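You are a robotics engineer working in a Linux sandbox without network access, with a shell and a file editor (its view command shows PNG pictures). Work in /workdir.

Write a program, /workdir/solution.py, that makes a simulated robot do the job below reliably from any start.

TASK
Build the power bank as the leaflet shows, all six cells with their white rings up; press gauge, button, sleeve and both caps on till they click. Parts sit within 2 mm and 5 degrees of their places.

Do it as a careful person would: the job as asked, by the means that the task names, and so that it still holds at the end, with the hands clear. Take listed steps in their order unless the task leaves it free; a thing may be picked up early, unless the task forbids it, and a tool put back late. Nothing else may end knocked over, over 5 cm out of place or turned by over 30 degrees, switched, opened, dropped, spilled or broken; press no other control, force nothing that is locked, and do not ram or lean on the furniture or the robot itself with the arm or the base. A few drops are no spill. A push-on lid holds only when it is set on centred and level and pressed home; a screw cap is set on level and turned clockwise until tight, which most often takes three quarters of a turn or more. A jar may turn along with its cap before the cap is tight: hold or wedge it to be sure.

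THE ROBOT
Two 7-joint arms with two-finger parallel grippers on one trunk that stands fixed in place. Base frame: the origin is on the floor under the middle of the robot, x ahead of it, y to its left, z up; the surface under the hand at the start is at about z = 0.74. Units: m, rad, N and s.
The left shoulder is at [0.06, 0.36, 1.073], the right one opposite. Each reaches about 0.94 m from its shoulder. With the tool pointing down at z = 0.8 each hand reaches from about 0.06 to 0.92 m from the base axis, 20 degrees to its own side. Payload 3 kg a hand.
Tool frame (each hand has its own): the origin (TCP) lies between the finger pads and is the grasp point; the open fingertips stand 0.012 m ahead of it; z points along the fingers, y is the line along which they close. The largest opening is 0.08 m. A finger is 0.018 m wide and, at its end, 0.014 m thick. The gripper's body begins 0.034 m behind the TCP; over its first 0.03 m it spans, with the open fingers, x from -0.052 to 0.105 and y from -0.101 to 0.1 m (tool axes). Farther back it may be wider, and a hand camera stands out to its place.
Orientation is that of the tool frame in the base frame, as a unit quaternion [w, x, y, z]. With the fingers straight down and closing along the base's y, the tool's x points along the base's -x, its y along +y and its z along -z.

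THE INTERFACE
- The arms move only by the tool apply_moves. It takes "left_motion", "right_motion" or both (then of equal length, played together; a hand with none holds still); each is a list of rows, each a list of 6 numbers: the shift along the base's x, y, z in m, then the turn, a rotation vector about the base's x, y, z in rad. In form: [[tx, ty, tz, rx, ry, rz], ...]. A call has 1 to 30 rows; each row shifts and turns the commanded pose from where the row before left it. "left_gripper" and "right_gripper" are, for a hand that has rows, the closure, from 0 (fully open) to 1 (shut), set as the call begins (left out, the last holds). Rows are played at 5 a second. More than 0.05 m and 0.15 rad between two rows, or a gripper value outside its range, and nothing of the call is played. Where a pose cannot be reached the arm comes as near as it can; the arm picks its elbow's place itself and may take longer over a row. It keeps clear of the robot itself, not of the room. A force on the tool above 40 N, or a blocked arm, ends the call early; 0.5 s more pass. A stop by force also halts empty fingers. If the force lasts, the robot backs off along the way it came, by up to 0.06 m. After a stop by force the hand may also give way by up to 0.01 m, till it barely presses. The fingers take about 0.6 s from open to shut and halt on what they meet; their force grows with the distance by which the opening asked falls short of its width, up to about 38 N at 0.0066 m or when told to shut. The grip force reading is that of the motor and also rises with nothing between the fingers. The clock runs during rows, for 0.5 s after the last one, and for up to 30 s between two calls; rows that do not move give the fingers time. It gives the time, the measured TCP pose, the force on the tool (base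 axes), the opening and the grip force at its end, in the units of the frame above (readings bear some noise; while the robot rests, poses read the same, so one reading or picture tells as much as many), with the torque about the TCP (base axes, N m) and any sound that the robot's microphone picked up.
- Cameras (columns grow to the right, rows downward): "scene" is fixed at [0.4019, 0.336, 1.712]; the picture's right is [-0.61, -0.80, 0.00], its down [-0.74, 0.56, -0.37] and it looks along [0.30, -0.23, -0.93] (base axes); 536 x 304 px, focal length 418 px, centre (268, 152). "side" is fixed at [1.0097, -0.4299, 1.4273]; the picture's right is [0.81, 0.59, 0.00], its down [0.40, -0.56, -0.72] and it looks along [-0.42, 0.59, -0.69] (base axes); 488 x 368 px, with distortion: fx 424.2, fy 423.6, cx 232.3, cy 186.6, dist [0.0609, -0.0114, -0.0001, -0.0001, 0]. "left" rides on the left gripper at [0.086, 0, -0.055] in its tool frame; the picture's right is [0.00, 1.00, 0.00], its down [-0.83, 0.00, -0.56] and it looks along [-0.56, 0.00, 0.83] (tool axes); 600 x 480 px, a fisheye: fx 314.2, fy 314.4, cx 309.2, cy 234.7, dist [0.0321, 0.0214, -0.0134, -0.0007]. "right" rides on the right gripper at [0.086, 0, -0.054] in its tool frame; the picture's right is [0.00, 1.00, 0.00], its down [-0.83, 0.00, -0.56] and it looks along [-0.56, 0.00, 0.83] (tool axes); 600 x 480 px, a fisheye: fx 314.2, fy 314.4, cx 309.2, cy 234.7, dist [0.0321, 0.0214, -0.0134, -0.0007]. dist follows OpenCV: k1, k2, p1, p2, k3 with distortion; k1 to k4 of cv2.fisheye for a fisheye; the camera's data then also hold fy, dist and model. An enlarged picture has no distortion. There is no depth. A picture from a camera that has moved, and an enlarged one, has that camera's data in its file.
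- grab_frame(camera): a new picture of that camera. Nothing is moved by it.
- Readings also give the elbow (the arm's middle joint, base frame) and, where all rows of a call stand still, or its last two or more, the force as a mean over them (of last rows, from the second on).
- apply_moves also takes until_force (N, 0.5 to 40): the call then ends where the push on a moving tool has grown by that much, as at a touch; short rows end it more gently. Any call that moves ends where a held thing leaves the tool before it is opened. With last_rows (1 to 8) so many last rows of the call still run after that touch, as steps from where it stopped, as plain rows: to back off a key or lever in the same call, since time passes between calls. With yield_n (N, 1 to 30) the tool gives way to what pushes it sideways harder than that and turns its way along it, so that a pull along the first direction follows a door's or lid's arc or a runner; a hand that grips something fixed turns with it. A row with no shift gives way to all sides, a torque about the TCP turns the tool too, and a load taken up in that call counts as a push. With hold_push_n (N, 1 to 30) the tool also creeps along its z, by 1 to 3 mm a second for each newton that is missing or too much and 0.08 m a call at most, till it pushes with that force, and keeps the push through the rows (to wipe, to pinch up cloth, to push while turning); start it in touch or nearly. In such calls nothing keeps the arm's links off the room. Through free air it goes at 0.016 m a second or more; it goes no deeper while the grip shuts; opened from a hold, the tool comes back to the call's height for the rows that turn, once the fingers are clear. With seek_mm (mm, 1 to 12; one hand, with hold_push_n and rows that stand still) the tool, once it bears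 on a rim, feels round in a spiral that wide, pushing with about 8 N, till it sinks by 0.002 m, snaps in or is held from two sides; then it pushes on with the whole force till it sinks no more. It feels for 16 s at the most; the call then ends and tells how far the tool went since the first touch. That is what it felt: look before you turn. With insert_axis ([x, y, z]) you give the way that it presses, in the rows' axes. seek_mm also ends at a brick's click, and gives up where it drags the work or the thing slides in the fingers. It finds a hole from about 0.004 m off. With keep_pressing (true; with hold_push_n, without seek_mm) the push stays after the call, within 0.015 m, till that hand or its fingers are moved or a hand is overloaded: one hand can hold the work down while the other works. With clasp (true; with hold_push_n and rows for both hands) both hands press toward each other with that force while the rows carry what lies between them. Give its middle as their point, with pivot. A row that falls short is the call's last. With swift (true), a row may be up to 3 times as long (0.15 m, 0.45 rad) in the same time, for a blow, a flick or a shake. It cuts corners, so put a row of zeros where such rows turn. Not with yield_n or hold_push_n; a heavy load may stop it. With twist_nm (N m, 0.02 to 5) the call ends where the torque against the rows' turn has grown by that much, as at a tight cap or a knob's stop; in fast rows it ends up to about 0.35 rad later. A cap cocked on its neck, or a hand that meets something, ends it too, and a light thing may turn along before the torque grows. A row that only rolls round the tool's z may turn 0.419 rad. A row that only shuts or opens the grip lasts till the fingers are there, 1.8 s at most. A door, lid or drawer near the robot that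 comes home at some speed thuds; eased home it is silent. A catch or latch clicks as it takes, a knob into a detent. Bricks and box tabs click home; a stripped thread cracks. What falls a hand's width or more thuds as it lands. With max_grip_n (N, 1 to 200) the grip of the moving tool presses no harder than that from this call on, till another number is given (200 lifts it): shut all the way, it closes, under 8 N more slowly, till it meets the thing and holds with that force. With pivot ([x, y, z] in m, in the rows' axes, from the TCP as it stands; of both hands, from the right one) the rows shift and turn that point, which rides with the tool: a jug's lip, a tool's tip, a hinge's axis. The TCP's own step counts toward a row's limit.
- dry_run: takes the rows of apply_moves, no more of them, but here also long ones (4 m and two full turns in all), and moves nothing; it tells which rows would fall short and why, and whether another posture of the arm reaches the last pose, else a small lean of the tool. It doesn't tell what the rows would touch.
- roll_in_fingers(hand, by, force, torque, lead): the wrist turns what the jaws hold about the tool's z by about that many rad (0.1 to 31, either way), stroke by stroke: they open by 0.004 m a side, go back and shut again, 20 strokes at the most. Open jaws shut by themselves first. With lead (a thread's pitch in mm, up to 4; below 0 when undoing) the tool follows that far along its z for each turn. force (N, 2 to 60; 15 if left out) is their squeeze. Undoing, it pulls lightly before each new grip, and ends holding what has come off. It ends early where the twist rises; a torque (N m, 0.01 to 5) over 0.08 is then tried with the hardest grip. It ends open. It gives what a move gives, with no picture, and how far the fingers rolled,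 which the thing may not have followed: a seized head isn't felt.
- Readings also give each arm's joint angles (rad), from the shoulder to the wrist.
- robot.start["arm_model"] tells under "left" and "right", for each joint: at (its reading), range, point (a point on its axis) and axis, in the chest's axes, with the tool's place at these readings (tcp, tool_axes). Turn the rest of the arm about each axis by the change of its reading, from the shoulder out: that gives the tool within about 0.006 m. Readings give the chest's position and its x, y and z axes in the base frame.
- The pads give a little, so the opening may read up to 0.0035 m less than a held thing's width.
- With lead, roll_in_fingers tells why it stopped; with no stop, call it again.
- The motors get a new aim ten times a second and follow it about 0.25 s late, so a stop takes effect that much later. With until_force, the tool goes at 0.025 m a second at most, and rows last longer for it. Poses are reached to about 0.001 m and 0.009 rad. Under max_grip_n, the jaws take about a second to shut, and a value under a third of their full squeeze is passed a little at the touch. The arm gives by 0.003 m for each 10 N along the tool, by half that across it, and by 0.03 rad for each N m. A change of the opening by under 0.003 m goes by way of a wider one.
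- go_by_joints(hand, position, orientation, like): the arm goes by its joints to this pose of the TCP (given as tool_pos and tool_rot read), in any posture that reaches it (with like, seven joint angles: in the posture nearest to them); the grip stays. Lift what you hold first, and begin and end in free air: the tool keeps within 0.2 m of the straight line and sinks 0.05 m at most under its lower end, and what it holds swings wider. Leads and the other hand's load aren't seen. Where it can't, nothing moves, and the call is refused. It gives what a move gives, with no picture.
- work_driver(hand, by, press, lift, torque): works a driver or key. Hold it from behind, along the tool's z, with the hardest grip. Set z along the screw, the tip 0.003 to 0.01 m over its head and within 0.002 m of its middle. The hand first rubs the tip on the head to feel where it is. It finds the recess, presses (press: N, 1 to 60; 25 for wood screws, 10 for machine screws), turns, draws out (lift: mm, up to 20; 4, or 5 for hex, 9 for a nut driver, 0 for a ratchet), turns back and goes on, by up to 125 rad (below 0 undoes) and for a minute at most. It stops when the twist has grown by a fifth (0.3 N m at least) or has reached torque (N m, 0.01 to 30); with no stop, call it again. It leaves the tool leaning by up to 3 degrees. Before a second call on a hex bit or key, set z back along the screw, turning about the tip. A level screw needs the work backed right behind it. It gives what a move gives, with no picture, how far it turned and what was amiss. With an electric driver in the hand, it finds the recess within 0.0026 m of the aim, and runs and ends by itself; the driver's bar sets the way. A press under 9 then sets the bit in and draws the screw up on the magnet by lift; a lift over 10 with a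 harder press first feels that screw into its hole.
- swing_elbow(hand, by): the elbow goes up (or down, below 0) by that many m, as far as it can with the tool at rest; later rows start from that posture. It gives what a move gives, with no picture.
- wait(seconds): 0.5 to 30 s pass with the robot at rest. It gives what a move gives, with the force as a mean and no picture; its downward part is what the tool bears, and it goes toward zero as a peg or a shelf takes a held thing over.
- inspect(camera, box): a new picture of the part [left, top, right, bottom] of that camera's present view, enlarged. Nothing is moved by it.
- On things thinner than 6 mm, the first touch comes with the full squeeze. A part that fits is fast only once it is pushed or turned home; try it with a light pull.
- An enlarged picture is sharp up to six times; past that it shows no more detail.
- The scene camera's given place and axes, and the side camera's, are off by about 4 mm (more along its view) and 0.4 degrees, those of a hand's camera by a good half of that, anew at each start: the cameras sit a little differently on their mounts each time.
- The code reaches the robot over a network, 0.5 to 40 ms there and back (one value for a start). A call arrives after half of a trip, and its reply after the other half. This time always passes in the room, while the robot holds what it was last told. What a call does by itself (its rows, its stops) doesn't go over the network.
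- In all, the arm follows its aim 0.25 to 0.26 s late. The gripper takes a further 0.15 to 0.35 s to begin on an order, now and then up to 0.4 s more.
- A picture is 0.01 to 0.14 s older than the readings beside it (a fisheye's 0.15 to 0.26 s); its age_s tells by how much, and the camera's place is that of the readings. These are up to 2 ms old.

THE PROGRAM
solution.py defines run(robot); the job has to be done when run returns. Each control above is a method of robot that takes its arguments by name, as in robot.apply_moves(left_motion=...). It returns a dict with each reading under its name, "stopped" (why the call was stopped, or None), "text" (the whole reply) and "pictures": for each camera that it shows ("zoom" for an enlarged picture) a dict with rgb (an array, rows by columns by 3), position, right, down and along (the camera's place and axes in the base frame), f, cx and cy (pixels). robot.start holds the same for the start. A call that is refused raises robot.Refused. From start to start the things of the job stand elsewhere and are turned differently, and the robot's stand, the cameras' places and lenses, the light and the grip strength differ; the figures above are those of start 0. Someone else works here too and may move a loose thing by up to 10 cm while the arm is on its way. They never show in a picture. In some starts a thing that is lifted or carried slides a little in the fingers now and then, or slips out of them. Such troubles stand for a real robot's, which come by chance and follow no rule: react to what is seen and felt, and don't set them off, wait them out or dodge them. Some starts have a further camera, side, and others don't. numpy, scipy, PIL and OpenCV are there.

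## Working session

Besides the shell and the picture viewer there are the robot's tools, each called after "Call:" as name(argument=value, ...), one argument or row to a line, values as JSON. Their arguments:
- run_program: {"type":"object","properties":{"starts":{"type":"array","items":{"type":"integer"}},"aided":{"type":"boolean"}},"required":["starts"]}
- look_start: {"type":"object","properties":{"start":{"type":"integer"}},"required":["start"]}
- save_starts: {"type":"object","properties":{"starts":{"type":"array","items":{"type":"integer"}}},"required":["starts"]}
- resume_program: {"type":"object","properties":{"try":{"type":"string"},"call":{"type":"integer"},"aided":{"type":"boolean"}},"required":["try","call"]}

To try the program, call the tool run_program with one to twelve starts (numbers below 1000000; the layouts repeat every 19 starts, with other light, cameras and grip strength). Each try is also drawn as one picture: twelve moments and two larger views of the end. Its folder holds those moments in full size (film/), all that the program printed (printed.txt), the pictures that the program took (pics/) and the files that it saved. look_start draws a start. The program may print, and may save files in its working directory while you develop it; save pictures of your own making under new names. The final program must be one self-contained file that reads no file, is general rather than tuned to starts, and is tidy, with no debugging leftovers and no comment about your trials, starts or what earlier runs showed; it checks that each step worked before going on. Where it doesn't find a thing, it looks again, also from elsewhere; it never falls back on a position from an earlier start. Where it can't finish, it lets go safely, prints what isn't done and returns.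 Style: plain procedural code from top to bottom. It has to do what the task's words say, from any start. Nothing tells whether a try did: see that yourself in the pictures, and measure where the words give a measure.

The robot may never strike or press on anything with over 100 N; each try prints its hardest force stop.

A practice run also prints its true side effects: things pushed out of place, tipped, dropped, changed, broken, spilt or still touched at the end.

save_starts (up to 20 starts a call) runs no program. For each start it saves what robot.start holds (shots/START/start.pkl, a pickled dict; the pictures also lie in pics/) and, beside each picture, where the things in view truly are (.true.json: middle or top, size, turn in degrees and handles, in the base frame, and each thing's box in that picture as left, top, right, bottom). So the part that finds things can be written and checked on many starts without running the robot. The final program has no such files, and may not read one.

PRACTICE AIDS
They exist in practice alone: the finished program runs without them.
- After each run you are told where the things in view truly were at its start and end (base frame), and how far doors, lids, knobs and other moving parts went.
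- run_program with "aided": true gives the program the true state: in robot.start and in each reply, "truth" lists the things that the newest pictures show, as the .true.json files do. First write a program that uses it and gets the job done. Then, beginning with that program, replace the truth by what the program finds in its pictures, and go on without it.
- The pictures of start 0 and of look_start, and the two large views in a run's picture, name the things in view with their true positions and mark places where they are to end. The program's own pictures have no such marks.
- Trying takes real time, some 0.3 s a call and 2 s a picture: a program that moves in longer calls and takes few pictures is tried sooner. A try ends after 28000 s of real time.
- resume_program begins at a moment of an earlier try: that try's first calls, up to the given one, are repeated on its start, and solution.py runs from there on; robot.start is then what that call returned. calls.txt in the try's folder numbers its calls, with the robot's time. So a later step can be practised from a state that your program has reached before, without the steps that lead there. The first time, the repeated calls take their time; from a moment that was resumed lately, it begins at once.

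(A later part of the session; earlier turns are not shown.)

```bash
cd /workdir && cat src/p5*.py
```

```text
# ---------------------------------------------------------------- the heights of what stands on the table

GROUND_LOW, GROUND_SIZE, GROUND_PITCH = np.array([0.36, -0.45]), (500, 860), 1.5 * MM


def ground_cells(points):
    return np.clip(((points[..., :2] - GROUND_LOW) / GROUND_PITCH).astype(int), 0, np.array(GROUND_SIZE) - 1)


def ground(things):
    """A map of the greatest height of these things over each place of the table."""
    heights = np.full(GROUND_SIZE, TABLE_Z, np.float32)
    for thing in things:
        points, reach = cloud(thing), 7 if "tray" in thing["name"] else 18
        cells = ground_cells(points)
        low, high = cells.min(0), cells.max(0) + 1
        patch = np.zeros(high - low + 4 * reach, np.float32)
        np.maximum.at(patch, tuple((cells - low + 2 * reach).T), points[:, 2].astype(np.float32))
        patch = cv2.morphologyEx(patch, cv2.MORPH_CLOSE, np.ones((2 * reach + 1, 2 * reach + 1)))
        window = heights[low[0]:high[0], low[1]:high[1]]
        np.maximum(window, patch[2 * reach:-2 * reach, 2 * reach:-2 * reach], out=window)
    return heights


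def widened(heights, margin):
    size = 2 * round(margin / GROUND_PITCH) + 1
    return cv2.dilate(heights, cv2.getStructuringElement(cv2.MORPH_ELLIPSE, (size, size)))


def heights_at(heights, points):
    cells = ground_cells(points)
    return heights.take(cells[..., 0] * GROUND_SIZE[1] + cells[..., 1])


# ---------------------------------------------------------------- finding the things on the table

FIELD_LOW, FIELD_SIZE, FIELD_PITCH = np.array([0.48, -0.32]), (264, 512), 2 * MM
LEVELS = TABLE_Z + MM * np.arange(1, 90, 4)
EDGE_WAYS = np.arange(6) * np.pi / 6
FLOORS = [0, 5, 13]
SURE = 0.6
ALIKE = [{"cell tray", "board tray"}, {"grey", "foot", "top cap"}]
TWINS = {"top cap": [(0, 0, 180)], "blue": [(0, 0, 180)], "gauge": [(90, 0, 0), (180, 0, 0), (270, 0, 0)]}

# For each kind of thing: how many there are, how often it looks the same in a turn about its z,
# the heights (mm) over the table at which it is sought, and the turns (degrees about x, about y) in which it may rest.
KINDS = {
    "cell tray": (1, 1, [0], [(0, 0)]),
    "board tray": (1, 1, [0], [(0, 0)]),
    "leaflet": (1, 1, [0], [(59, 0)]),
    "sleeve": (1, 2, [0, 5], [(0, 0), (90, 0), (0, 90)]),
    "cell": (6, 0, [0, 5], [(0, 0), (22, 0), (45, 0), (68, 0), (90, 0), (180, 0)]),
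    "red": (1, 2, FLOORS, [(0, 0)]),
    "blue": (1, 1, FLOORS, [(0, 0)]),
    "yellow": (1, 2, FLOORS, [(0, 0)]),
    "green": (1, 2, FLOORS, [(0, 0)]),
    "button": (1, 0, [0, 5], [(0, 0), (90, 0)]),
    "grey": (1, 2, [0, 5], [(0, 0)]),
    "foot": (1, 2, [0, 5], [(0, 0)]),
    "top cap": (1, 1, [0, 5], [(0, 0)]),
    "gauge": (1, 2, [0, 5], [(0, 0), (90, 0), (180, 0), (0, 90)]),
    "dust cap": (1, 2, [0, 5], [(0, 0), (90, 0), (62, 0), (115, 0), (0, 65), (0, 115)]),
}
SQUARELY = {"cell tray": 0, "board tray": 0, "leaflet": -np.pi / 2}


def white_balance(views):
    """The colour cast of a camera, from the bright and least green of what it sees on the table."""
    spots = grid(np.arange(0.58, 0.86, 0.005), np.arange(-0.25, 0.6, 0.005), [TABLE_Z])
    logs = np.log(np.vstack([sample(view, pixels_of(view, spots))[framed(view, pixels_of(view, spots))] for view in views]))
    logs = logs[logs.mean(1) > np.median(logs.mean(1)) - 0.3]
    pale = logs @ [1, -2, 1]
    logs = logs[pale > np.quantile(pale, 0.8)]
    return np.median(logs - logs.mean(1, keepdims=True), 0)


def flatten(view):
    """The view's colours and edges as seen from above, on the plane of the table, and the corner of that map."""
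    camera = camera_of(view)
    rays = np.c_[(grid([0, 1], [0, 1]) * view["rgb"].shape[1::-1] - view["centre"]) / view["f"], np.ones(4)] @ camera[:3, :3].T
    ends = camera[:2, 3] + rays[:, :2] * (camera[2, 3] - TABLE_Z) / np.maximum(-rays[:, 2:], 0.2)
    low = np.maximum(ends.min(0), FIELD_LOW - 0.05)
    size = (np.minimum(ends.max(0), FIELD_LOW + np.array(FIELD_SIZE) * FIELD_PITCH + 0.1) - low) // FIELD_PITCH
    xs, ys = [start + (np.arange(3 * count) - 1) * FIELD_PITCH / 3 for start, count in zip(low, size)]
    pixels = pixels_of(view, grid(xs, ys, [TABLE_Z])).reshape(len(xs), len(ys), 2)
    colours = sample(view, pixels)
    mixed = np.log(colours) @ EDGE_MIX
    dx, dy = cv2.Sobel(mixed, -1, 0, 1) / 4, cv2.Sobel(mixed, -1, 1, 0) / 4
    cosine, sine = np.sum(dy * dy - dx * dx, -1), -2 * np.sum(dx * dy, -1)
    power = np.hypot(cosine, sine) + 1e-9
    gain = 255 * np.clip(np.sqrt(np.sqrt(power)) / 0.5 - 0.4, 0, 1) / power
    edges = [gain * np.maximum(cosine * float(np.cos(2 * way)) + sine * float(np.sin(2 * way)), 0) for way in EDGE_WAYS]
    shown = framed(view, pixels)
    maps = [*LOOKS.take(colour_codes(view, colours), 1), *[cv2.dilate(edge.astype(np.uint8), np.ones((3, 3))) for edge in edges]]
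    return np.dstack([cv2.resize(each * shown, None, fx=1 / 3, fy=1 / 3, interpolation=cv2.INTER_AREA) for each in maps]), low


def paint(mask, things, place):
    """Clears the mask where the things show; of a tray, only its edges. Place gives the cells of points."""
    for thing in things:
        if "tray" in thing["name"]:
            for cell in place(out_of(thing["pose"], thing["shape"]["outline"]))[:, ::-1].round().astype(int).tolist():
                cv2.circle(mask, cell, 2, 0, -1)
        else:
            hull = cv2.convexHull(place(cloud(thing))[:, ::-1].round().astype(np.int32))
            cv2.polylines(cv2.fillConvexPoly(mask, hull, 0), [hull], True, 0, 3)
    return mask


def build_field(views, explained=(), levels=LEVELS):
    """For each level over the table, each colour and each way of an edge: a map of how much all views show it.

    What the explained things account for is left out.
    """
    flats = []
    for view in views:
        if "flat" not in view:
            view["flat"] = flatten(view)
        (flat, low), eye = view["flat"], camera_of(view)[:3, 3]
        mask = paint(np.ones(flat.shape[:2], np.uint8), explained, lambda points: (
            eye[:2] - low + (points - eye)[:, :2] * (eye[2] - TABLE_Z) / np.maximum(eye[2] - points[:, 2:], 0.02)) / FIELD_PITCH)
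        flats.append((flat * mask[..., None], low, eye))
    field = np.zeros((len(LEVELS) + 1, len(COLOURS) + len(EDGE_WAYS), *FIELD_SIZE), np.uint8)
    for maps, level in zip(field, levels):
        total = np.zeros((*FIELD_SIZE, len(maps)), np.uint16)
        for flat, low, eye in flats:
            scale = (eye[2] - level) / (eye[2] - TABLE_Z)
            corner = (eye[:2] + (low - eye[:2]) * scale - FIELD_LOW) / FIELD_PITCH
            first = np.clip(corner, 0, FIELD_SIZE).astype(int)
            last = np.clip(corner + np.array(flat.shape[:2]) * scale, first, FIELD_SIZE).astype(int)
            if (last > first).all():
                warp = np.c_[scale * np.eye(2), (corner - first)[::-1]]
                total[first[0]:last[0], first[1]:last[1]] += cv2.warpAffine(flat, warp, tuple((last - first)[::-1].tolist()))
        maps[:] = np.moveaxis(total * (15 / np.maximum(total[..., :1], 500).astype(np.float32)) + 0.5, 2, 0)
    return field


def some(points, count):
    return points[RANDOM.permutation(len(points))[:count]]


def pattern(thing):
    """What a resting thing shows from above.

    These are its edge points across and along, each with its way, then its faces with their colours, and a ring round it.
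    """
    shape, frame, eye = thing["shape"], thing["pose"], np.array([0.001, 0.001, 50.0])
    marks = edge_marks_from(thing, eye)
    marks = marks[first_met(thing, eye, out_of(frame, marks[:, 0] + 2.5 * shape["pitch"] * marks[:, 2])) == 0]
    ways = marks[:, 1] @ frame[:3, :3].T
    edges = np.c_[out_of(frame, marks[:, 0]), np.arctan2(ways[:, 1], ways[:, 0])][norm(ways[:, :2]) > 0.45]
    across = np.abs(np.sin(edges[:, 3])) < 0.7
    faces = np.c_[out_of(frame, shape["skin"]), shape["colours"]][shape["normals"] @ frame[2, :3] > -0.3]
    covers = first_met(thing, eye, faces[:, :3] + MM * UP)
    shown = (covers == 0) | (covers == faces[:, 3]) | (norm(shape["half"]) < shape["height"] / 4)
    faces = faces[shown & (faces[:, 3] != COLOURS.index("metal"))]
    ring = faces[:, :3] + (4 * MM + shape["radius"] / 10) * unit(RANDOM.normal(size=(len(faces), 3)) * [1, 1, 0])
    ring = ring[first_met(thing, eye, ring, 1.1) == 0]
    return [some(points[points[:, 2] < LEVELS[-1] - 5 * MM], 33) for points in (edges[across], edges[~across], faces, ring)]


def field_sum(field, points, channels, weight):
    """For each place of the field, the weighted mean of the channels at these points round it, in 12000ths."""
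    count = FIELD_SIZE[0] * FIELD_SIZE[1]
    x, y = np.round(points[:, :2] / FIELD_PITCH).astype(int).T
    starts = ((np.abs(points[:, 2:3] - LEVELS).argmin(1) * field.shape[1] + channels) * FIELD_SIZE[0] + x) * FIELD_SIZE[1] + y
    scores = np.zeros(count, np.int16)
    for group in np.array_split(starts, len(starts) // 17 + 1):
        total = np.zeros(count, np.uint8)
        for start in group:
            total += field.ravel()[start:start + count]
        scores += total * np.int16(round(800 * weight / max(len(points), 1)))
    return scores.reshape(FIELD_SIZE)


def pattern_scores(field, name, across, along, faces, ring):
    """The score of a pattern at each place of the field."""
    sides = []
    for edges in (across, along):
        ways = np.round(edges[:, 3] / EDGE_WAYS[1]).astype(int)
        sides.append(field_sum(field, edges, len(COLOURS) + ways % 6, 1.0)
                     + field_sum(field, edges[::3], len(COLOURS) + (ways[::3] + 3) % 6, -0.5))
    scores = np.minimum(*sides) // 4 * 3 + np.maximum(*sides) // 4
    own, table = int(np.median(faces[:, 3])), COLOURS.index("table")
    if name in SQUARELY:
        return scores + field_sum(field, faces, table, -0.5) + field_sum(field, ring, table, 0.5)
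    if own > table:
        return scores + field_sum(field, faces, faces[:, 3].astype(int), 1.0) + field_sum(field, ring, own, -0.5)
    scores += field_sum(field, faces, faces[:, 3].astype(int), 0.4)
    return scores if COLOURS[own] == "white" else scores + field_sum(field, ring, own, -0.15)


def resting(name, rotation, floor):
    """A thing with this rotation on a floor of that height, its middle over the origin."""
    thing = new_thing(name, pose(rotation=rotation))
    thing["pose"][:3, 3] = np.r_[-middle(thing)[:2], floor - cloud(thing)[:, 2].min()]
    return thing


def guesses(field, name, rest, floors):
    """Poses in which the field shows a thing of this kind that rests that way, the likeliest first."""
    count, symmetry = KINDS[name][:2]
    thing = resting(name, turn(np.radians([*rest, 0])), TABLE_Z)
    patterns, found = pattern(thing), []
    span = 2 * np.pi / (max(symmetry, 1) if rest[0] % 180 == rest[1] == 0 else 1)
    steps = 1 if symmetry == 0 and rest[0] % 180 == 0 else int(span * norm(cloud(thing)[:, :2]).max() / (3.5 * MM)) + 1
    yaws = SQUARELY[name] + np.radians(np.arange(-12, 13)) if name in SQUARELY else np.arange(steps) * span / steps
    for sector in np.array_split(yaws, 1 if name in SQUARELY else min(len(yaws), round(span / 1.6))):
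        frames = [pose([0, 0, floor * MM], yawed(yaw)) for yaw in sector for floor in floors]
        scores = []
        for frame in frames:
            across, along, faces, ring = [np.c_[out_of(frame, points[:, :3]), points[:, 3:]] for points in patterns]
            twist = [0, 0, 0, np.arctan2(frame[1, 0], frame[0, 0])]
            scores.append(pattern_scores(field, name, across + twist, along + twist, faces, ring))
        best = np.max(scores, 0)
        for _ in range(count + 5):
            cell = np.unravel_index(best.argmax(), FIELD_SIZE)
            frame = frames[np.argmax([each[cell] for each in scores])] @ thing["pose"]
            found.append((best[cell] / 12000, shifted(frame, [*(FIELD_LOW + np.array(cell) * FIELD_PITCH), 0])))
            cv2.circle(best, (int(cell[1]), int(cell[0])), int(thing["shape"]["half"].min() / FIELD_PITCH) + 2, 0, -1)
    found.sort(key=lambda each: -each[0])
    return found


def clashes(thing, things):
    """Whether one of the things, of much the same colour, already takes this one's place."""
    for each in things:
        if each["name"] == thing["name"] or any({each["name"], thing["name"]} <= group for group in ALIKE):
            for inner, outer in ((thing, each), (each, thing)):
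                box = outer["shape"]["corners"][-1] - outer["shape"]["middle"]
                if (np.abs(into(outer["pose"], middle(inner)) - outer["shape"]["middle"]) < box + 7 * MM).all():
                    return True
    return False


def views_of(thing, views):
    return [view for view in views if framed(view, pixels_of(view, cloud(thing)[::9])).mean() > 0.05]


def turned_over(thing, angles):
    """The thing's pose after a turn (degrees) about its own middle."""
    centre = pose(thing["shape"]["middle"])
    return thing["pose"] @ centre @ pose(rotation=turn(np.radians(angles))) @ inverse(centre)


def choose_pose(thing, frames, views, radii, things):
    """Of the thing's pose and these others, takes the one whose edges the views confirm best."""
    twins = [dict(thing, pose=frame) for frame in [thing["pose"], *frames]]
    scores = np.array([refine([twin], views, radii, without(things, thing), tries=20) for twin in twins])
    evidence = (scores - 0.6 * scores.max()) * [twin["marks"] * (1 + 0.03 * twin["pose"][2, 2]) for twin in twins]
    thing["pose"] = twins[np.argmax(evidence)]["pose"]


def find_ring(cell, views, things):
    """Turns a cell's pose so that its top is the end where a ring stands out round the middle."""
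    angles = np.arange(16) * np.pi / 8
    circles = np.vstack([np.c_[np.cos(angles), np.sin(angles), 0 * angles] * radius * MM for radius in (5.4, 1.8)])
    contrasts = cell.setdefault("contrasts", [[], []])
    for end, way in enumerate((-1, 1)):
        points, outward = out_of(cell["pose"], circles + end * cell["shape"]["height"] * UP), way * cell["pose"][:3, 2]
        for view in views:
            if unit(camera_of(view)[:3, 3] - points[0]) @ outward > 0.35 \
                    and in_sight(view, points + MM * outward, without(things, cell)).all():
                light = np.log(sample(view, pixels_of(view, points))[:, 1])
                contrasts[end].append(np.median(light[:16]) - np.median(light[16:]))
    bottom, top = [np.ptp([0, *each]) if each else 0.2 for each in contrasts]
    if bottom > top and (bottom > 0.2 or len(contrasts[1]) > 1):
        cell["pose"] = turned_over(cell, (180, 0, 0))
        contrasts.reverse()


def tell_sides(thing, views, radii, things):
    """Settles which way round a thing lies that looks much the same both ways."""
    if thing["name"] == "cell":
        find_ring(thing, views, things)
    elif thing["name"] in TWINS:
        choose_pose(thing, [turned_over(thing, angles) for angles in TWINS[thing["name"]]], views, radii, things)


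def laid_flat(thing, things):
    """The thing as it would lie on the table or a tray, or None if it is far from that."""
    frame, centre = thing["pose"], middle(thing)
    axis = np.argmax(np.abs(frame[2, :3]))
    normal = frame[:3, axis] * np.sign(frame[2, axis])
    if KINDS[thing["name"]][1] == 0 and axis != 2:
        normal = unit(UP - frame[:3, 2] * frame[2, 2])
    rotation = turn(swing(normal, UP))
    flat = dict(thing, pose=pose(centre - rotation @ centre, rotation) @ frame)
    floors = heights_at(ground([each for each in things if "tray" in each["name"]]), cloud(flat) * 0.75 + centre / 4)
    drop = cloud(flat)[:, 2].min() - np.quantile(floors, 0.8)
    if normal[2] < 0.9 or abs(drop) > 8 * MM:
        return None
    return dict(flat, pose=shifted(flat["pose"], -drop * UP))


def locate(thing, views, radii, things, slack=LOOSE):
    """Fits a thing to the views: as lying flat, unless they speak clearly against that."""
    score = refine([thing], views, radii, things, slack)
    flat = laid_flat(thing, things)
    flat_score = refine([flat], views, radii, without(things, thing), LEVEL) if flat else 0.0
    thing["flat"] = flat_score > 0.88 * score
    if thing["flat"]:
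        thing["pose"], score = flat["pose"], flat_score
    return score


def best_apart(tried, things, count):
    """The best of the tried things that clash neither with each other nor with the things."""
    chosen = []
    for thing in sorted(tried, key=lambda each: -each["score"]):
        if len(chosen) < count and not clashes(thing, things + chosen):
            chosen.append(thing)
    return chosen


def find_kind(field, views, name, count, things):
    tried, sure = [], []
    slack = LEVEL if name in SQUARELY else LOOSE
    for rest in KINDS[name][3]:
        found = [(likeness, new_thing(name, frame)) for likeness, frame in guesses(field, name, rest, KINDS[name][2])]
        for likeness, thing in [each for each in found if not clashes(each[1], things + sure)][:count + 3]:
            if clashes(thing, sure):
                continue
            seen = views_of(thing, views)
            edges = refine([thing], seen, (7, 5, 3.5, 3), things + sure, slack, every=2 - (name in SQUARELY))
            doubts = sum(kind == name and norm(place - middle(thing)) < 0.01 for kind, place in STATE["mistakes"])
            thing["score"] = edges * likeness * 0.6 ** doubts
            tried.append(thing)
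            sure = best_apart([each for each in tried if each["score"] > SURE], things, count)
            if len(sure) == count:
                return sure
    return best_apart(tried, things, count)


def find_things(views, field, known):
    """All the things that the views show, beside those that are known."""
    things = list(known)
    for name, (count, *_) in KINDS.items():
        count -= sum(thing["name"] == name for thing in known)
        if count <= 0:
            continue
        if name in ("top cap", "gauge", "dust cap"):
            field = build_field(views, things, LEVELS[:9])
        for thing in find_kind(field, views, name, count, things):
            if name not in SQUARELY:
                locate(thing, views_of(thing, views), (5, 3, 2.5), things)
                tell_sides(thing, views_of(thing, views), (4, 3), things)
            if name in SQUARELY or thing["score"] > (0.25 if name in ("button", "cell") else 0.1):
                things.append(thing)
    return things


def find_stack(views, field):
    """Finds what has been built, near its last place or else wherever its top part shows."""
    stack, tried = STATE["stack"], []
    top = [thing for thing in stack if thing["name"] not in ("cell", "gauge", "button", "dust cap")][-1]
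    height = (top["pose"][2, 3] - stack[0]["pose"][2, 3]) / MM
    for frame in [top["pose"]] + [each[1] for each in guesses(field, top["name"], (0, 0), [height, height + 5])[:4]]:
        for twist in (0, np.pi):
            change = frame @ pose(rotation=yawed(twist)) @ inverse(top["pose"])
            group = [dict(thing, pose=change @ thing["pose"]) for thing in stack]
            tried.append((refine(group, views_of(group[0], views), (7, 5, 3.5, 3), slack=LEVEL, every=2), group))
        if tried[0][0] > 0.4:
            break
    scores = [score + 0.05 * (number == 0) for number, (score, _) in enumerate(tried)]
    for thing, found in zip(stack, tried[np.argmax(scores)][1]):
        thing["pose"] = found["pose"]


def photograph_table(hand, columns):
    """Pictures of the table in front of this arm from three sides, from other places at each survey."""
    use(hand)
    views, offset = [], 0.025 * np.sin(STATE["surveys"] * np.array([2.0, 1.3, 0.0]))
    for (x, y), yaw, order in (((0.76, 0.1), -1.4, 1), ((0.6, 0.0), 0.0, -1), ((0.75, -0.1), 1.25, 1)):
        for column in columns[::order]:
            rotation = yawed(yaw) @ DOWN
            frame = pose([x, column + y, 1.055] + offset - rotation @ STATE["mount"][hand][:3, 3], rotation)
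            while strain(hand, frame) >= 1 and frame[0, 3] > 0.5:
                frame = shifted(frame, [-0.01, 0, 0])
            with suppress(Trouble):
                move(hand, [[frame]])
            views += [shoot(hand, grid(row + np.array([-0.125, 0, 0.125]), column + np.array([-0.13, 0, 0.13]), [TABLE_Z]))
                      for row in (0.635, 0.865)]
    with suppress(Trouble):
        move(hand, [[HOME[hand]]])
    if hand not in STATE["white"]:
        STATE["white"][hand] = white_balance(views)
    return views


def survey():
    views = photograph_table("right", [-0.16]) + photograph_table("left", [0.08, 0.32, 0.56])
    field = build_field(views)
    if STATE["stack"]:
        find_stack(views, field)
    STATE.update(things=find_things(views, field, STATE["stack"]), unsure=False, surveys=STATE["surveys"] + 1)
```

```bash
cd /workdir && cat src/p1*.py src/p2*.py
```

```text
"""Builds the power bank of the leaflet with the two arms and their hand cameras.

Lengths are in metres, except in the tables of shapes, which are in millimetres.
Poses are 4 x 4 matrices in the base frame. A part's own frame has its origin in the
middle of its underside, x across it, y along it and z up.
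"""
from contextlib import suppress
from functools import lru_cache

import cv2
import numpy as np
from scipy.ndimage import maximum_filter1d
from scipy.spatial.transform import Rotation

MM = 0.001
TABLE_Z = 0.74
HANDS = ("left", "right")
UP = np.array([0.0, 0.0, 1.0])
DOWN = np.diag([-1.0, 1.0, -1.0])
RANDOM = np.random.default_rng(1)

STATE = {}


class Trouble(Exception):
    """A step didn't work; the caller may look again and repeat it."""


# ---------------------------------------------------------------- poses

def turn(vector):
    return Rotation.from_rotvec(vector).as_matrix()


def yawed(angle):
    c, s = np.cos(angle), np.sin(angle)
    return np.array([[c, -s, 0.0], [s, c, 0.0], [0.0, 0.0, 1.0]])


def rotvec(matrix):
    return Rotation.from_matrix(matrix).as_rotvec()


def pose(position=(0, 0, 0), rotation=np.eye(3)):
    result = np.eye(4)
    result[:3, :3] = rotation
    result[:3, 3] = position
    return result


def inverse(frame):
    return pose(-frame[:3, 3] @ frame[:3, :3], frame[:3, :3].T)


def into(frame, points):
    """Points of the base frame, given in that frame."""
    return (points - frame[:3, 3]) @ frame[:3, :3]


def out_of(frame, points):
    """Points of that frame, given in the base frame."""
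    return points @ frame[:3, :3].T + frame[:3, 3]


def shifted(frame, offset):
    return pose(frame[:3, 3] + offset, frame[:3, :3])


def norm(vectors):
    return np.sqrt(np.einsum("...i,...i", vectors, vectors))


def unit(vectors):
    return vectors / np.maximum(norm(vectors), 1e-12)[..., None]


def wrapped(angle):
    return (angle + np.pi) % (2 * np.pi) - np.pi


def swing(start, end):
    """The shortest rotation, as a vector, that takes one direction into another."""
    axis = np.cross(start, end)
    if norm(axis) < 1e-9:
        axis = np.cross(start, [0.6, 0.8, 0.0]) * 1e-9
    return unit(axis) * np.arctan2(norm(axis), start @ end)


def tilt_of(frame):
    return np.arccos(np.clip(frame[2, 2], -1, 1))


def yaw_of(frame):
    level = turn(swing(frame[:3, 2], UP)) @ frame[:3, :3]
    return np.arctan2(level[1, 0], level[0, 0])


def grid(*axes):
    return np.stack(np.meshgrid(*axes, indexing="ij"), -1).reshape(-1, len(axes))


# ---------------------------------------------------------------- the shapes of the parts

def slab(width, length, radius, bottom, top, colour, at=(0, 0)):
    """A prism with rounded corners. One without a colour is cut out of those before it."""
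    return (*at, width, length, radius, bottom, top, colour)


def disc(diameter, bottom, top, colour, at=(0, 0)):
    return slab(diameter, diameter, diameter / 2, bottom, top, colour, at)


CELL_PLACES = grid([-10.5, 10.5], [-21.0, 0.0, 21.0])
PIN_PLACES = grid([0.0], [-10.5, 10.5])
POCKET_PLACES = grid([-92.0, -30.0], [-60.0, -2.0, 56.0])
SWITCH_PLACE, PORT_PLACE = (0, -23), (0, 23)

SLABS = {
    "foot": [slab(52.2, 73.2, 6, 0, 4, "black"), slab(48, 69, 4, 4, 10, "black"), slab(44.7, 65.7, 2.3, 3, 10, None)],
    "green": [slab(44, 65, 2.2, 0, 1.6, "green")] + [disc(10, 1.6, 1.9, "metal", at) for at in CELL_PLACES],
    "grey": [slab(44, 65, 2.2, 0, 11.6, "grey")] + [disc(18.9, 1.6, 11.6, None, at) for at in CELL_PLACES]
            + [disc(12, 0, 1.6, None, at) for at in CELL_PLACES],
    "cell": [disc(14, 0, 0.6, "metal"), disc(18.3, 0.6, 64.1, "purple"), disc(14, 64.1, 64.6, "white"),
             disc(7.8, 64.6, 64.9, "metal")],
    "red": [slab(44, 65, 2.2, 0, 9.6, "red")] + [disc(18.8, 0, 8, None, at) for at in CELL_PLACES]
           + [disc(12, 8, 9.6, None, at) for at in CELL_PLACES] + [disc(2.9, 9.6, 15.2, "red", at) for at in PIN_PLACES],
    "yellow": [slab(43, 64, 2.2, 0, 1.1, "yellow")] + [slab(8, 54, 0, 1.1, 1.2, "metal", (x, 0)) for x in (-10.5, 10.5)]
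              + [disc(3.8, 0, 1.1, None, at) for at in PIN_PLACES],
    "blue": [slab(43, 64, 2.2, 0, 1.6, "blue"), slab(29.2, 15.2, 0, 1.6, 3.6, "black"), slab(26.7, 12.7, 0, 1.6, 3.6, None),
             slab(15.4, 8, 0, 1.6, 12.7, "metal", PORT_PLACE), slab(12.8, 5.4, 0, 1.6, 12.7, None, PORT_PLACE),
             slab(6, 6, 0, 1.6, 4.6, "metal", SWITCH_PLACE), disc(3.4, 4.6, 6.2, "black", SWITCH_PLACE),
             slab(7, 7, 0, 1.6, 5.1, "black", (-14, -23))] + [disc(3.8, 0, 1.6, None, at) for at in PIN_PLACES],
    "gauge": [slab(26, 12, 0.5, 0, 10, "white"), slab(25, 11, 0, 9.8, 10, "black")]
             + [slab(3.6, 5, 0, 9.8, 10, "metal", (x, 0)) for x in (-8.1, -2.7, 2.7, 8.1)],
    "button": [disc(10.3, 0.2, 3.8, "orange"), disc(10, 3.8, 9.8, "orange"), disc(8.7, 9.8, 10.6, "orange")],
    "sleeve": [slab(52.3, 73.3, 6.2, 0, 80, "teal"), slab(48.75, 69.85, 3.8, 0, 80, None)],
    "top cap": [slab(48, 69, 4, 0, 4, "black"), slab(52.2, 73.2, 6, 4, 8, "black"), disc(11.4, 0, 8, None, SWITCH_PLACE),
                slab(27.4, 13.4, 1, 0, 8, None), slab(16.7, 9.3, 1, 0, 8, None, PORT_PLACE)],
    "dust cap": [slab(12, 4.8, 0.5, 0, 6.5, "white"), slab(19, 12, 2.7, 6.5, 9, "white"),
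                 slab(12, 4, 1.3, 9, 17.2, "white")],
    "cell tray": [slab(260, 230, 6, 0, 5, "white"), slab(52, 31.5, 1, 5, 14, "pink", (75, -75))]
                 + [slab(25, 25, 4, 5, 18, "white", at) for at in POCKET_PLACES]
                 + [slab(19.2, 19.2, 1, 5, 18, None, at) for at in POCKET_PLACES],
    "board tray": [slab(260, 230, 6, 0, 5, "white"), slab(52, 31.5, 1, 5, 14, "pink", (-75, 75)),
                   slab(52, 31.5, 1, 5, 14, "pink", (-75, -2)), slab(11.6, 19, 1, 5, 15, "pink", (71, -88)),
                   slab(5.7, 13, 0, 5, 15, None, (71, -88))],
    "leaflet": [slab(420, 300, 0, 0, 4, "white")],
}
COLOURS = ["air", "black", "grey", "white", "metal", "table", "green", "purple", "red", "yellow", "blue", "orange",
           "teal", "pink"]
SHAPES = {}
FINGER_EDGES = [[(8.85, 9.37, -5.82), (8.73, 9.34, 8.08)], [(8.85, 1, -5.82), (8.85, 8, -5.82)],
                [(-8.54, 1, -5.97), (-8.54, 8, -5.97)], [(8.85, 7.95, -6.21), (-8.75, 7.81, -6.37)],
                [(8.31, 1, 9.67), (8.31, 9, 9.67)]]


def outline(piece, spacing):
    """Points round a slab, with the outward normal at each."""
    x, y, width, length, radius = piece[:5]
    corners = np.array([(1, 1), (-1, 1), (-1, -1), (1, -1)]) * [width / 2 - radius, length / 2 - radius]
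    points, normals = [], []
    for quarter in range(4):
        count = int(round(radius * np.pi / 2 / spacing + (0.5 if radius > 1 else 0)))
        angles = (quarter + (np.arange(count) + 0.5) / max(count, 1)) * np.pi / 2
        side = corners[(quarter + 1) % 4] - corners[quarter]
        steps = int(round(norm(side) / spacing))
        angles = np.r_[angles, np.full(steps, (quarter + 1) * np.pi / 2)]
        along = np.r_[np.zeros(count), (np.arange(steps) + 0.5) / max(steps, 1)]
        normals.append(np.c_[np.cos(angles), np.sin(angles)])
        points.append(corners[quarter] + radius * normals[-1] + along[:, None] * side)
    return np.vstack(points) + [x, y], np.vstack(normals)


def stuff(shape, points):
    """The number of the colour of what lies at these points of a shape's own frame; 0 for air."""
    layers = shape["layers"]
    column, row = [np.clip((points[..., axis] + shape["half"][axis]) / shape["pitch"] + 1, 0, layers.shape[axis + 1] - 1).astype(int)
                   for axis in (0, 1)]
    return layers.take((np.searchsorted(shape["levels"], points[..., 2]) * layers.shape[1] + column) * layers.shape[2] + row)


def build_layers(pieces):
    sizes = np.array([piece[:7] for piece in pieces], float)
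    half = (np.abs(sizes[:, :2]) + sizes[:, 2:4] / 2).max(0)
    levels, pitch = np.unique(sizes[:, 5:7]), max(0.1, half.max() / 400)
    xs, ys = [(np.arange(int(2 * side / pitch) + 4) - 0.5) * pitch - side for side in half]
    layers = np.zeros((len(levels) + 1, len(xs), len(ys)), np.uint8)
    for x, y, width, length, radius, bottom, top, colour in pieces:
        beyond_x = np.maximum(np.abs(xs - x) - width / 2 + radius, 0)[:, None]
        beyond_y = np.maximum(np.abs(ys - y) - length / 2 + radius, 0)[None]
        within = np.hypot(beyond_x, beyond_y) <= radius
        for layer in layers[np.searchsorted(levels, bottom) + 1:np.searchsorted(levels, top) + 1]:
            layer[within] = COLOURS.index(colour or "air")
    return {"layers": layers, "levels": levels * MM, "pitch": pitch * MM, "half": half * MM, "height": levels[-1] * MM}


def build_rims(shape, pieces, spacing):
    """Points on the level edges: their places, their directions, and the way into the air from each.

    A direction is the longer the better its kind of edge can be seen.
    """
    rims = []
    for piece in pieces:
        points, normals = outline(piece, spacing)
        for z in piece[5:7]:
            place = np.c_[points, np.full(len(points), z)] * MM
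            ways = np.array([np.c_[normals * out, np.full(len(points), up)] for out in (-1, 1) for up in (-1, 1)])
            around = stuff(shape, place + ways * [2 * shape["pitch"], 2 * shape["pitch"], 0.05 * MM])
            level = (around[0] == around[2]) & (around[1] == around[3])
            upright = (around[0] == around[1]) & (around[2] == around[3])
            airy = around == 0
            keep = airy.any(0) & ~level & ~upright
            plain = (airy.sum(0) == 1) & ((around == around.max(0)) | airy).all(0)
            trust = np.where(plain, 0.15, np.where(airy[1] & airy[3], 1.0, 0.4))[:, None]
            rims.append(np.stack([place, trust * np.c_[-normals[:, 1], normals[:, 0], np.zeros(len(points))],
                                  unit((ways * airy[..., None]).sum(0))], 1)[keep])
    return np.vstack(rims)


def build_skin(shape, pieces, spacing):
    """Points spread over the faces: their places, their normals and their colours."""
    xs, ys = [np.linspace(-side, side, 2 * max(2, int(2 * side / spacing)) + 1)[1::2] for side in shape["half"] / MM]
    places = [grid(xs, ys, shape["levels"] / MM)]
    normals = [np.tile(UP, (len(places[0]), 1))]
    for piece in pieces:
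        points, ways = outline(piece, spacing)
        for z in np.linspace(*piece[5:7], 2 * round((piece[6] - piece[5]) / spacing + 0.2) + 1)[1::2]:
            places.append(np.c_[points, np.full(len(points), z)])
            normals.append(np.c_[ways, np.zeros(len(points))])
    places, normals = np.vstack(places) * MM, np.vstack(normals)
    step = normals * [2 * shape["pitch"], 2 * shape["pitch"], 0.05 * MM]
    behind, ahead = stuff(shape, places - step), stuff(shape, places + step)
    keep = (behind == 0) != (ahead == 0)
    return places[keep], (normals * np.where(ahead == 0, 1, -1)[:, None])[keep], np.maximum(behind, ahead)[keep]


def build_posts(pieces, spacing):
    """The rounded upright corners, which show as edges where the line of sight grazes them."""
    posts = []
    for x, y, width, length, radius, bottom, top, colour in pieces:
        heights = np.linspace(bottom, top, 2 * int((top - bottom) / spacing) + 1)[1::2]
        quarters = [(0, 0)] if width == length == 2 * radius else [(1, 1), (-1, 1), (-1, -1), (1, -1)]
        if colour and top - bottom > 2.5:
            posts += [[(x + a * (width / 2 - radius)) * MM, (y + b * (length / 2 - radius)) * MM, z * MM,
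                       radius * MM, a, b, side] for a, b in quarters for z in heights for side in (-1, 1)]
    return np.array(posts).reshape(-1, 7)


def build_shape(pieces):
    shape = build_layers(pieces)
    spacing = max(shape["half"].max() * 2, shape["height"]) / MM / 40
    shape["rims"] = build_rims(shape, pieces, spacing)
    shape["posts"] = build_posts(pieces, spacing)
    shape["skin"], shape["normals"], shape["colours"] = build_skin(shape, pieces, 2 * spacing)
    shape["outline"] = build_rims(shape, pieces, 2.5)[:, 0]
    shape["cloud"] = np.vstack([shape["outline"], build_skin(shape, pieces, np.clip(spacing, 3.5, 7))[0]])
    shape["corners"] = grid([-1, 1], [-1, 1], [0, 1]) * [*shape["half"], shape["height"]]
    shape["middle"] = shape["corners"].mean(0)
    shape["radius"] = norm(shape["corners"][0] - shape["middle"])
    return shape


def new_thing(name, frame):
    if name not in SHAPES:
        SHAPES[name] = build_shape(SLABS[name])
    return {"name": name, "pose": frame, "shape": SHAPES[name]}


def without(things, *left_out):
    return [thing for thing in things if not any(thing is each for each in left_out)]


def middle(thing):
    return out_of(thing["pose"], thing["shape"]["middle"])


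def corners(thing):
    return out_of(thing["pose"], thing["shape"]["corners"])


def cloud(thing):
    return out_of(thing["pose"], thing["shape"]["cloud"])


def gripper_boxes(gap):
    """The gripper as boxes in the tool frame, each as its low and its high corner; y counts both ways."""
    side = gap / 2 / MM
    return MM * np.array([[(-9, side, -8), (9, side + 14, 12)], [(-10.5, side, -20), (10.5, side + 20, -8)],
                          [(-10.5, side, -36), (10.5, side + 26, -20)], [(-24, -1, -42), (24, 102, -34)],
                          [(-33, -1, -110), (33, 103, -42)], [(-54, -1, -90), (-24, 18, -44)],
                          [(24, -1, -110), (112, 18, -46)], [(-48, -1, -260), (48, 48, -90)]])


def box_distance(boxes, points):
    """How far points of the tool frame lie outside the nearest of these boxes; below zero within one."""
    x, y, z = points[..., 0], np.abs(points[..., 1]), points[..., 2]
    nearest = np.full(x.shape, np.inf)
    for low, high in boxes:
        beyond = np.maximum(np.maximum(np.maximum(low[0] - x, x - high[0]), np.maximum(low[1] - y, y - high[1])),
                            np.maximum(low[2] - z, z - high[2]))
        nearest = np.minimum(nearest, beyond)
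    return nearest
```

```bash
cd /workdir && cat dev/x5.py; cat dev/trace.py; cat dev/lg.sh; cat dev/hooks.py
```

```text
import glob
def xlog(*a):
    with open('x.txt','a') as f: print('%4d'%TR['n'],*a,file=f)
def where(tag):
    r = STATE['robot'].inspect(camera=STATE['hand'], box=[200, 200, 400, 400]); T={t['name']:t for t in r['truth']}
    h=[l for l in r['text'].split('\n') if 'heard' in l]
    xlog(tag, ' '.join('%s %s/%d' % (k[-4:], '-'.join(str(round(z*1e3)) for z in T[k]['foot_top_z']),T[k]['tilt']) for k in ('case foot','case sleeve','top cap') if k in T), h or '')
def heard():
    return ''.join(' **'+l[7:].upper()+'** ' for l in STATE['reply']['text'].split('\n') if 'heard' in l)
def state(hand,z0,full=False):
    F=reading(hand,'contact_force'); Tq=reading(hand,'torque')
    return ('%.1f/%.0f'%(tool(hand)[2,3]*1e3-z0*1e3,F[2]))+(('(%.1f,%.1f;%.2f,%.2f)'%(F[0],F[1],Tq[0],Tq[1])) if full or heard() else '')+heard()
def press(hand,tag,limit,opening=0.0):
    cap=member('top cap'); fr=over_part(hand,cap['pose'],8,(90,270)); z0=fr[2,3]; out=[]
    travel(hand,shifted(fr,0.012*UP),opening); lower(hand,0.014,2,0.8*MM); out.append(state(hand,z0))
    for _ in range(40):
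        if reading(hand,'contact_force')[2]>limit or heard(): break
        send(hand,[[0,0,-0.8*MM,0,0,0],STILL])
    out.append(state(hand,z0))
    send(hand,[[0,0,4*MM,0,0,0]]*5+[STILL]); out.append('up'+heard())
    xlog(tag,' '.join(o for o in out if o),'=>',STATE['clicks'])
def regrip(hand,tag,force,lift,tips):
    sl=member('sleeve'); fr=over_part(hand,sl['pose'],tips,(90,270)); z0=fr[2,3]; out=[]
    travel(hand,shifted(fr,(0.096-tips*MM)*UP),0.064); move(hand,[[fr]],8*MM,until_force=4); settle(hand,fr,.6*MM,1*MM)
    c=STATE['clicks']
    send(hand,[STILL]*7,opening=0,max_grip_n=force); out.append('grip %.0f '%reading(hand,'finger_force')+state(hand,z0,True))
    if lift and STATE['clicks']==c: send(hand,[[0,0,lift/3,0,0,0]]*3+[STILL]*2); out.append('lift '+state(hand,z0))
    for _ in range(16):
        if reading(hand,'contact_force')[2]>9 or STATE['clicks']!=c or heard(): break
        send(hand,[[0,0,-0.7*MM,0,0,0],STILL])
    out.append('push '+state(hand,z0))
    send(hand,[STILL]*5,opening=0.064,max_grip_n=200); out.append('open '+heard())
    send(hand,[[0,0,12*MM,0,0,0]]*4+[STILL]); out.append(heard()); xlog(tag,' '.join(out),'=>',STATE['clicks'])
def run(robot):
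    global member, insert
    os.makedirs('v', exist_ok=True); robot = Spy(robot)
    T={t['name']:t for t in robot.start['truth']}; best=[]
    for s in range(38,50):
        f=sorted(glob.glob('/workdir/runs/024_start%d/state*.pkl'%s), key=lambda f:int(f.split('state')[-1][:-4]))[0]
        S,no=pickle.load(open(f,'rb')); th={t['name']:t for t in S['things']}
        best.append((sum(norm(th[a]['pose'][:2,3]-T[b]['centre'][:2]) for a,b in (('foot','case foot'),('sleeve','case sleeve')) if b in T),s,S))
    _,s,S=min(best,key=lambda b:b[0]); begin(robot); aim0=STATE['aim']; STATE.update(S,aim=aim0)
    for t in STATE['things']: t['shape']=new_thing(t['name'],None)['shape']
    for h in HANDS: move(h,[[HOME[h]]],opening=0.08)
    steps=leaflet_steps(); i=s-38; steps[15]['rest']=3.2*MM
    build([steps[0]])
    build([steps[0],steps[14]])
    T={t['name']:t for t in TR['truth']}; xlog('start',s,'sleeve-foot',(T['case sleeve']['yaw']-T['case foot']['yaw'])%360); where('sleeve on')
    sl=member('sleeve')
    fake=dict(member('foot'),name='blue',pose=sl['pose']@pose(rotation=yawed(np.pi*(i%2))),step={})
    member0=member
    member=lambda n: fake if n=='blue' else member0(n)
    def insert(step,plan):
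        hand=plan['hand']; seated=aim(step,plan); feel_in(step,hand,seated); let_go(hand,ROOMY)
        plan['thing'].update(step=step,pose=member('sleeve')['pose']@plan['seat']); STATE['stack'].append(plan['thing'])
    c0=STATE['clicks']; build([steps[0],steps[14],steps[15]]); where('cap set, clicks %d'%(STATE['clicks']-c0)); h=STATE['hand']
    T={t['name']:t for t in TR['truth']}; xlog('cap-sleeve',(T['top cap']['yaw']-T['case sleeve']['yaw'])%360)
    V=[(12,0,55),(200,0,55),(12,0,66),(200,0,66)]; k=i
    try:
        if STATE['clicks']<2: press(h,'first',20)
        for cycle in range(5):
            if TR['n']>330: break
            if STATE['clicks']==2: press(h,'overload',30)
            if STATE['clicks']==2: continue
            v=V[k%4]; k+=1
            for attempt in range(3):
                regrip(h,'  regrip %s'%(v,),v[0],3*MM*(attempt>0),v[2])
                if STATE['clicks']==2: break
                press(h,'  cap',15)
                if STATE['clicks']==2: break
            where('  end')
    except Exception: xlog(traceback.format_exc())
    log('END real %.0f' % (time.time() - TR['t0']))


import sys, os, traceback
TR = dict(n=0, truth=[], views=[], depth=0, quiet=0, pics=0, t=0.0, t0=time.time(), lim=99, real=3300)
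def log(*a):
    with open('log.txt', 'a') as f: print('%4d %6.1f' % (TR['n'], TR['t']), '  ' * TR['depth'] + ' '.join(str(x) for x in a), file=f)
def caller():
    f = sys._getframe(2); names = []
    while f and len(names) < 4:
        n = f.f_code.co_name
        if n not in ('f', 'w', 'send', 'play', '<listcomp>', 'run', 'run0', 'build', '<module>', 'do_step') and f.f_globals is globals(): names.append(n)
        f = f.f_back
    return '<'.join(names)
class Spy:
    def __init__(s, r): s.r = r; s.start = r.start; s.Refused = r.Refused
    def __getattr__(s, n):
        def f(**k):
            try: r = getattr(s.r, n)(**k)
            except s.Refused as e:
                log('REFUSED', n, str(e)[:200]); raise
            TR['n'] += 1; TR['t'] = r.get('time', TR['t'])
            if r.get('truth'): TR['truth'] = r['truth']
            if n == 'dry_run':
                if 'fall short' in r['text']: log('DRY', r['text'].split('\n')[0][:260])
            elif n != 'inspect':
                h = k.get('hand') or ('left' if 'left_motion' in k else 'right'); w, x, y, z = r[h + '_tool_rot']
                T = pose(r[h + '_tool_pos'], Rotation.from_quat([x, y, z, w]).as_matrix()) @ pose(rotation=DOWN)
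                extra = [l for l in r['text'].split('\n') if not l.startswith(('left_', 'right_', 'time', 'chest', 'truth', 'left joints', 'right joints')) and l.strip()]
                with open('moves.txt', 'a') as o:
                    print('%4d %6.1f' % (TR['n'], TR['t']), h[0], caller(), len(k.get(h + '_motion', [])), desc(T), 'F', np.array(r[h + '_contact_force']), 'gap %.1f/%.0f' % (r[h + '_finger_gap'] * 1e3, r[h + '_finger_force']), 'q%.1f' % np.abs(np.array(r[h + '_joint angles'])[[0, 2, 4]]).max(), ' | '.join(extra)[:160], file=o)
                for l in extra:
                    if 'heard' in l: log('##', l)
            return r
        return f
def near_truth(th):
    c = [w for w in true_things(TR['truth']) if w['name'] == th['name']]
    if not c: return ''
    w = min(c, key=lambda w: norm(middle(w) - middle(th)))
    return 'err %s yaw %.1f T%d' % (np.round((middle(th) - middle(w)) * 1e3, 1), np.degrees(wrapped(2 * (yaw_of(th['pose']) - yaw_of(w['pose']))) / 2), w['tilt'])
def dump_views(tag, things):
    for v in TR['views']:
        TR['pics'] += 1; name = 'v/%04d_%s' % (v['call'], tag.replace(' ', ''))
        cv2.imwrite(name + '.jpg', draw(v, v.get('drawn', things), ()) if 'img' not in v else v['img'], [cv2.IMWRITE_JPEG_QUALITY, 85])
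        if KEEP: pickle.dump(dict(view={k: x for k, x in v.items() if k in ('rgb', 'f', 'centre', 'hand', 'gap', 'tool')}, mount=STATE['mount'], given=STATE['given_mount'], white=STATE['white'], poses=[(t['name'], t['pose']) for t in STATE['things']], before=v['before'], truth=v['truth']), open(name + '.pkl', 'wb'))
    TR['views'] = []
KEEP = True
def wrap(name, after=None, quiet=False):
    g = globals()[name]
    def w(*a, **k):
        TR['quiet'] += quiet; TR['depth'] += 1; c0 = time.process_time(); r = None
        try:
            r = g(*a, **k); return r
        except Trouble as e:
            log('TROUBLE in', name, e); raise
        finally:
            TR['quiet'] -= quiet; TR['depth'] -= 1
            try:
                if after: after(r, time.process_time() - c0, *a, **k)
            except Exception: log(traceback.format_exc())
    globals()[name] = w
def a_shoot(r, dt, *a):
    if r is None: return
    r['call'] = TR['n']
    if not TR['quiet'] or TR.get('survey'):
        r['before'] = [(t['name'], t['pose']) for t in STATE['things']]; r['truth'] = TR['truth']; (TR['survey'] if TR['quiet'] else TR['views']).append(r)
def a_refine(r, dt, group, views, radii, others=(), slack=LOOSE, *a, **k):
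    if TR['quiet'] or r is None: return
    nm = [n for n in ('LOOSE', 'NEAR', 'LEVEL', 'STEADY', 'ASKEW', 'IN_GRIP', 'SLID') if n in globals() and globals()[n] is slack]
    log('refine', '+'.join(t['name'] for t in group)[:30], [v.get('call') for v in views], nm[0] if nm else '', 's=%.2f n=%.0f' % (r, group[0].get('marks', 0)), desc(group[0]['pose']))
    if group[0]['name'] != 'fingers':
        for v in views:
            v.setdefault('last', {}).update({t['name'] + (str(np.round(t['pose'][:2, 3] * 50)) if t['name'] == 'cell' else ''): dict(t) for t in group})
def a_plan(r, dt, step, targets):
    if not r: log('NO PLAN', step['name'], '%.1fs' % dt)
    else: log('PLAN', step['name'], ':', r['thing']['name'], r['hand'], 'seat' if 'seat' in r else 'stage', 'cost %.1f' % r['cost'], 'from', desc(r['thing']['pose']), 'to', desc(r['goal']), 'w %.0f' % (r['grip']['width'] * 1e3), 'm', r['margin'], 'tool', desc(grip_frame(r) @ pose(rotation=DOWN)), '%.1fs' % dt)
def flush(tag, things):
    for v in TR['views']: v['drawn'] = things
    dump_views(tag, things)
def a_thing(tag):
    def f(r, dt, *a):
        th = ([x['thing'] for x in a if isinstance(x, dict) and 'thing' in x] + [x for x in a if isinstance(x, dict) and 'shape' in x])[0]
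        log(tag.upper(), th['name'], desc(th['pose']), near_truth(th), 'flat' if th.get('flat') else '', '' if r is None or tag == 'aim' else r, '%.1fs' % dt)
        for v in TR['views']: v['drawn'] = list(v.get('last', {}).values())
        dump_views(tag + '_' + th['name'], [])
    return f
def a_grip(r, dt, *a, **k):
    h = STATE['held']
    if h: log('grip', desc(h['grip'] @ pose(rotation=DOWN)))
def a_survey(r, dt):
    log('SURVEY %.0fs' % dt, len(STATE['things']))
    for t in STATE['things']: log('   ', t['name'], desc(t['pose']), '%.2f' % t.get('score', 0))
    pickle.dump(dict(V=[{k: x for k, x in v.items() if k in ('rgb', 'f', 'centre', 'hand', 'gap', 'tool')} for v in TR['survey'][1:]], mount=STATE['mount'], given=STATE['given_mount'], truth=[t for v in TR['survey'][1:] for t in v['truth']], stack=[(t['name'], t['pose']) for t in STATE['stack']]), open('survey%d.pkl' % TR['n'], 'wb')) if KEEP and STATE['surveys'] > 1 else 0
    TR['survey'] = [0]
TR['survey'] = [0]
wrap('shoot', a_shoot); wrap('refine', a_refine); wrap('next_transfer', a_plan, True); wrap('survey', a_survey, True); wrap('check_grip', a_grip)
wrap('choose_pose', lambda r, dt, th, *a: log('choose', th['name'], desc(th['pose'])) if not TR['quiet'] else 0, True)
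for _n in ('examine', 'take', 'aim', 'sits_right', 'insert'): wrap(_n, a_thing(_n))
for _n in ('feel_in', 'press_home', 'square_up', 'let_go', 'set_down', 'clear_hands', 'unwind', 'examine_anyhow', 'free_hand'):
    wrap(_n, lambda r, dt, *a, _n=_n: log(_n, 'done', r if r is not None else ''))
def light(x):
    if isinstance(x, dict):
        for k in ('pyramid', 'flat', 'last', 'drawn'):
            if 'rgb' in x: x.pop(k, 0)
    return x
do_step0 = do_step
def do_step(step):
    if step.get('no', 0) >= TR['lim'] or time.time() - TR['t0'] > TR['real']: raise KeyboardInterrupt
    for t in STATE['things']:
        for v in t.get('views', []): light(v)
    S = {k: v for k, v in STATE.items() if k not in ('robot', 'reply', 'tried', 'lens')}
    shapes = [(t, t.pop('shape')) for t in {id(t): t for t in STATE['things'] + STATE['stack']}.values()]
    try: pickle.dump((S, step['no']), open('state%d.pkl' % TR['n'], 'wb'))
    finally:
        for t, s in shapes: t['shape'] = s
    log('==== STEP', step['no'], step['name'], 'real %.0f' % (time.time() - TR['t0']))
    return do_step0(step)
steps0 = leaflet_steps
def leaflet_steps():
    steps = steps0()
    for i, s in enumerate(steps): s['no'] = i
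    return steps
def print(*a, **k):
    import builtins
    if 'file' in k: return builtins.print(*a, **k)
    log('>>', *a)
    if 'in place' not in str(a[0]): builtins.print(*a)
run0 = run
def run(robot):
    os.makedirs('v', exist_ok=True); robot = Spy(robot)
    try: run0(robot)
    except KeyboardInterrupt: print('limit')
    except Exception:
        log(traceback.format_exc()); raise
    finally: log('END real %.0f' % (time.time() - TR['t0']))
#!/bin/sh
# usage: lg.sh run from to [all]
awk -v a=$2 -v b=$3 '$1>=a && $1<=b' /workdir/runs/$1/log.txt | grep -v '^ *[0-9]* *[0-9.]*     \(cell tray\|board tray\|leaflet\)' | { [ -n "$4" ] && cat || grep -v "refine\|  grip (\|let_go done\|set_down done"; } | cut -c1-${W:-190}


import pickle, time
np.set_printoptions(suppress=True, precision=2, linewidth=200)
NAMES={'case foot':'foot','green contact board':'green','grey cell spacer':'grey','red cell spacer':'red','round cell':'cell','yellow contact board':'yellow','blue power board':'blue','charge gauge':'gauge','orange button':'button','case sleeve':'sleeve','top cap':'top cap'}
def true_things(truth):
    out=[]
    for t in truth:
        name=NAMES.get(t['name'],'dust cap' if 'dust' in t['name'] else None)
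        if name is None: continue
        th=new_thing(name,pose((0,0,0),yawed(np.radians(t['yaw'])))); th['pose'][:3,3]=np.array(t['centre'])-th['shape']['middle']; th['tilt']=t['tilt']; out.append(th)
    return out
def draw(view,things,others=(),gamma=0.6):
    im=np.ascontiguousarray((255*(view['rgb'][:,:,::-1]/255.)**gamma).astype(np.uint8))
    for th in things:
        m=edge_marks(th,view,others)
        if len(m):
          for p in edge_lines(th['pose'],m,view)[1]: cv2.circle(im,(int(p[0]*16),int(p[1]*16)),10,(0,255,0) if th['name'] not in('green',) else (255,0,255),-1,cv2.LINE_AA,4)
    return im
def desc(P):
    return '(%.2f %.2f %.2f) yaw %.2f tilt %.2f'%(*(P[:3,3]*1e3),np.degrees(yaw_of(P)),np.degrees(tilt_of(P)))
```

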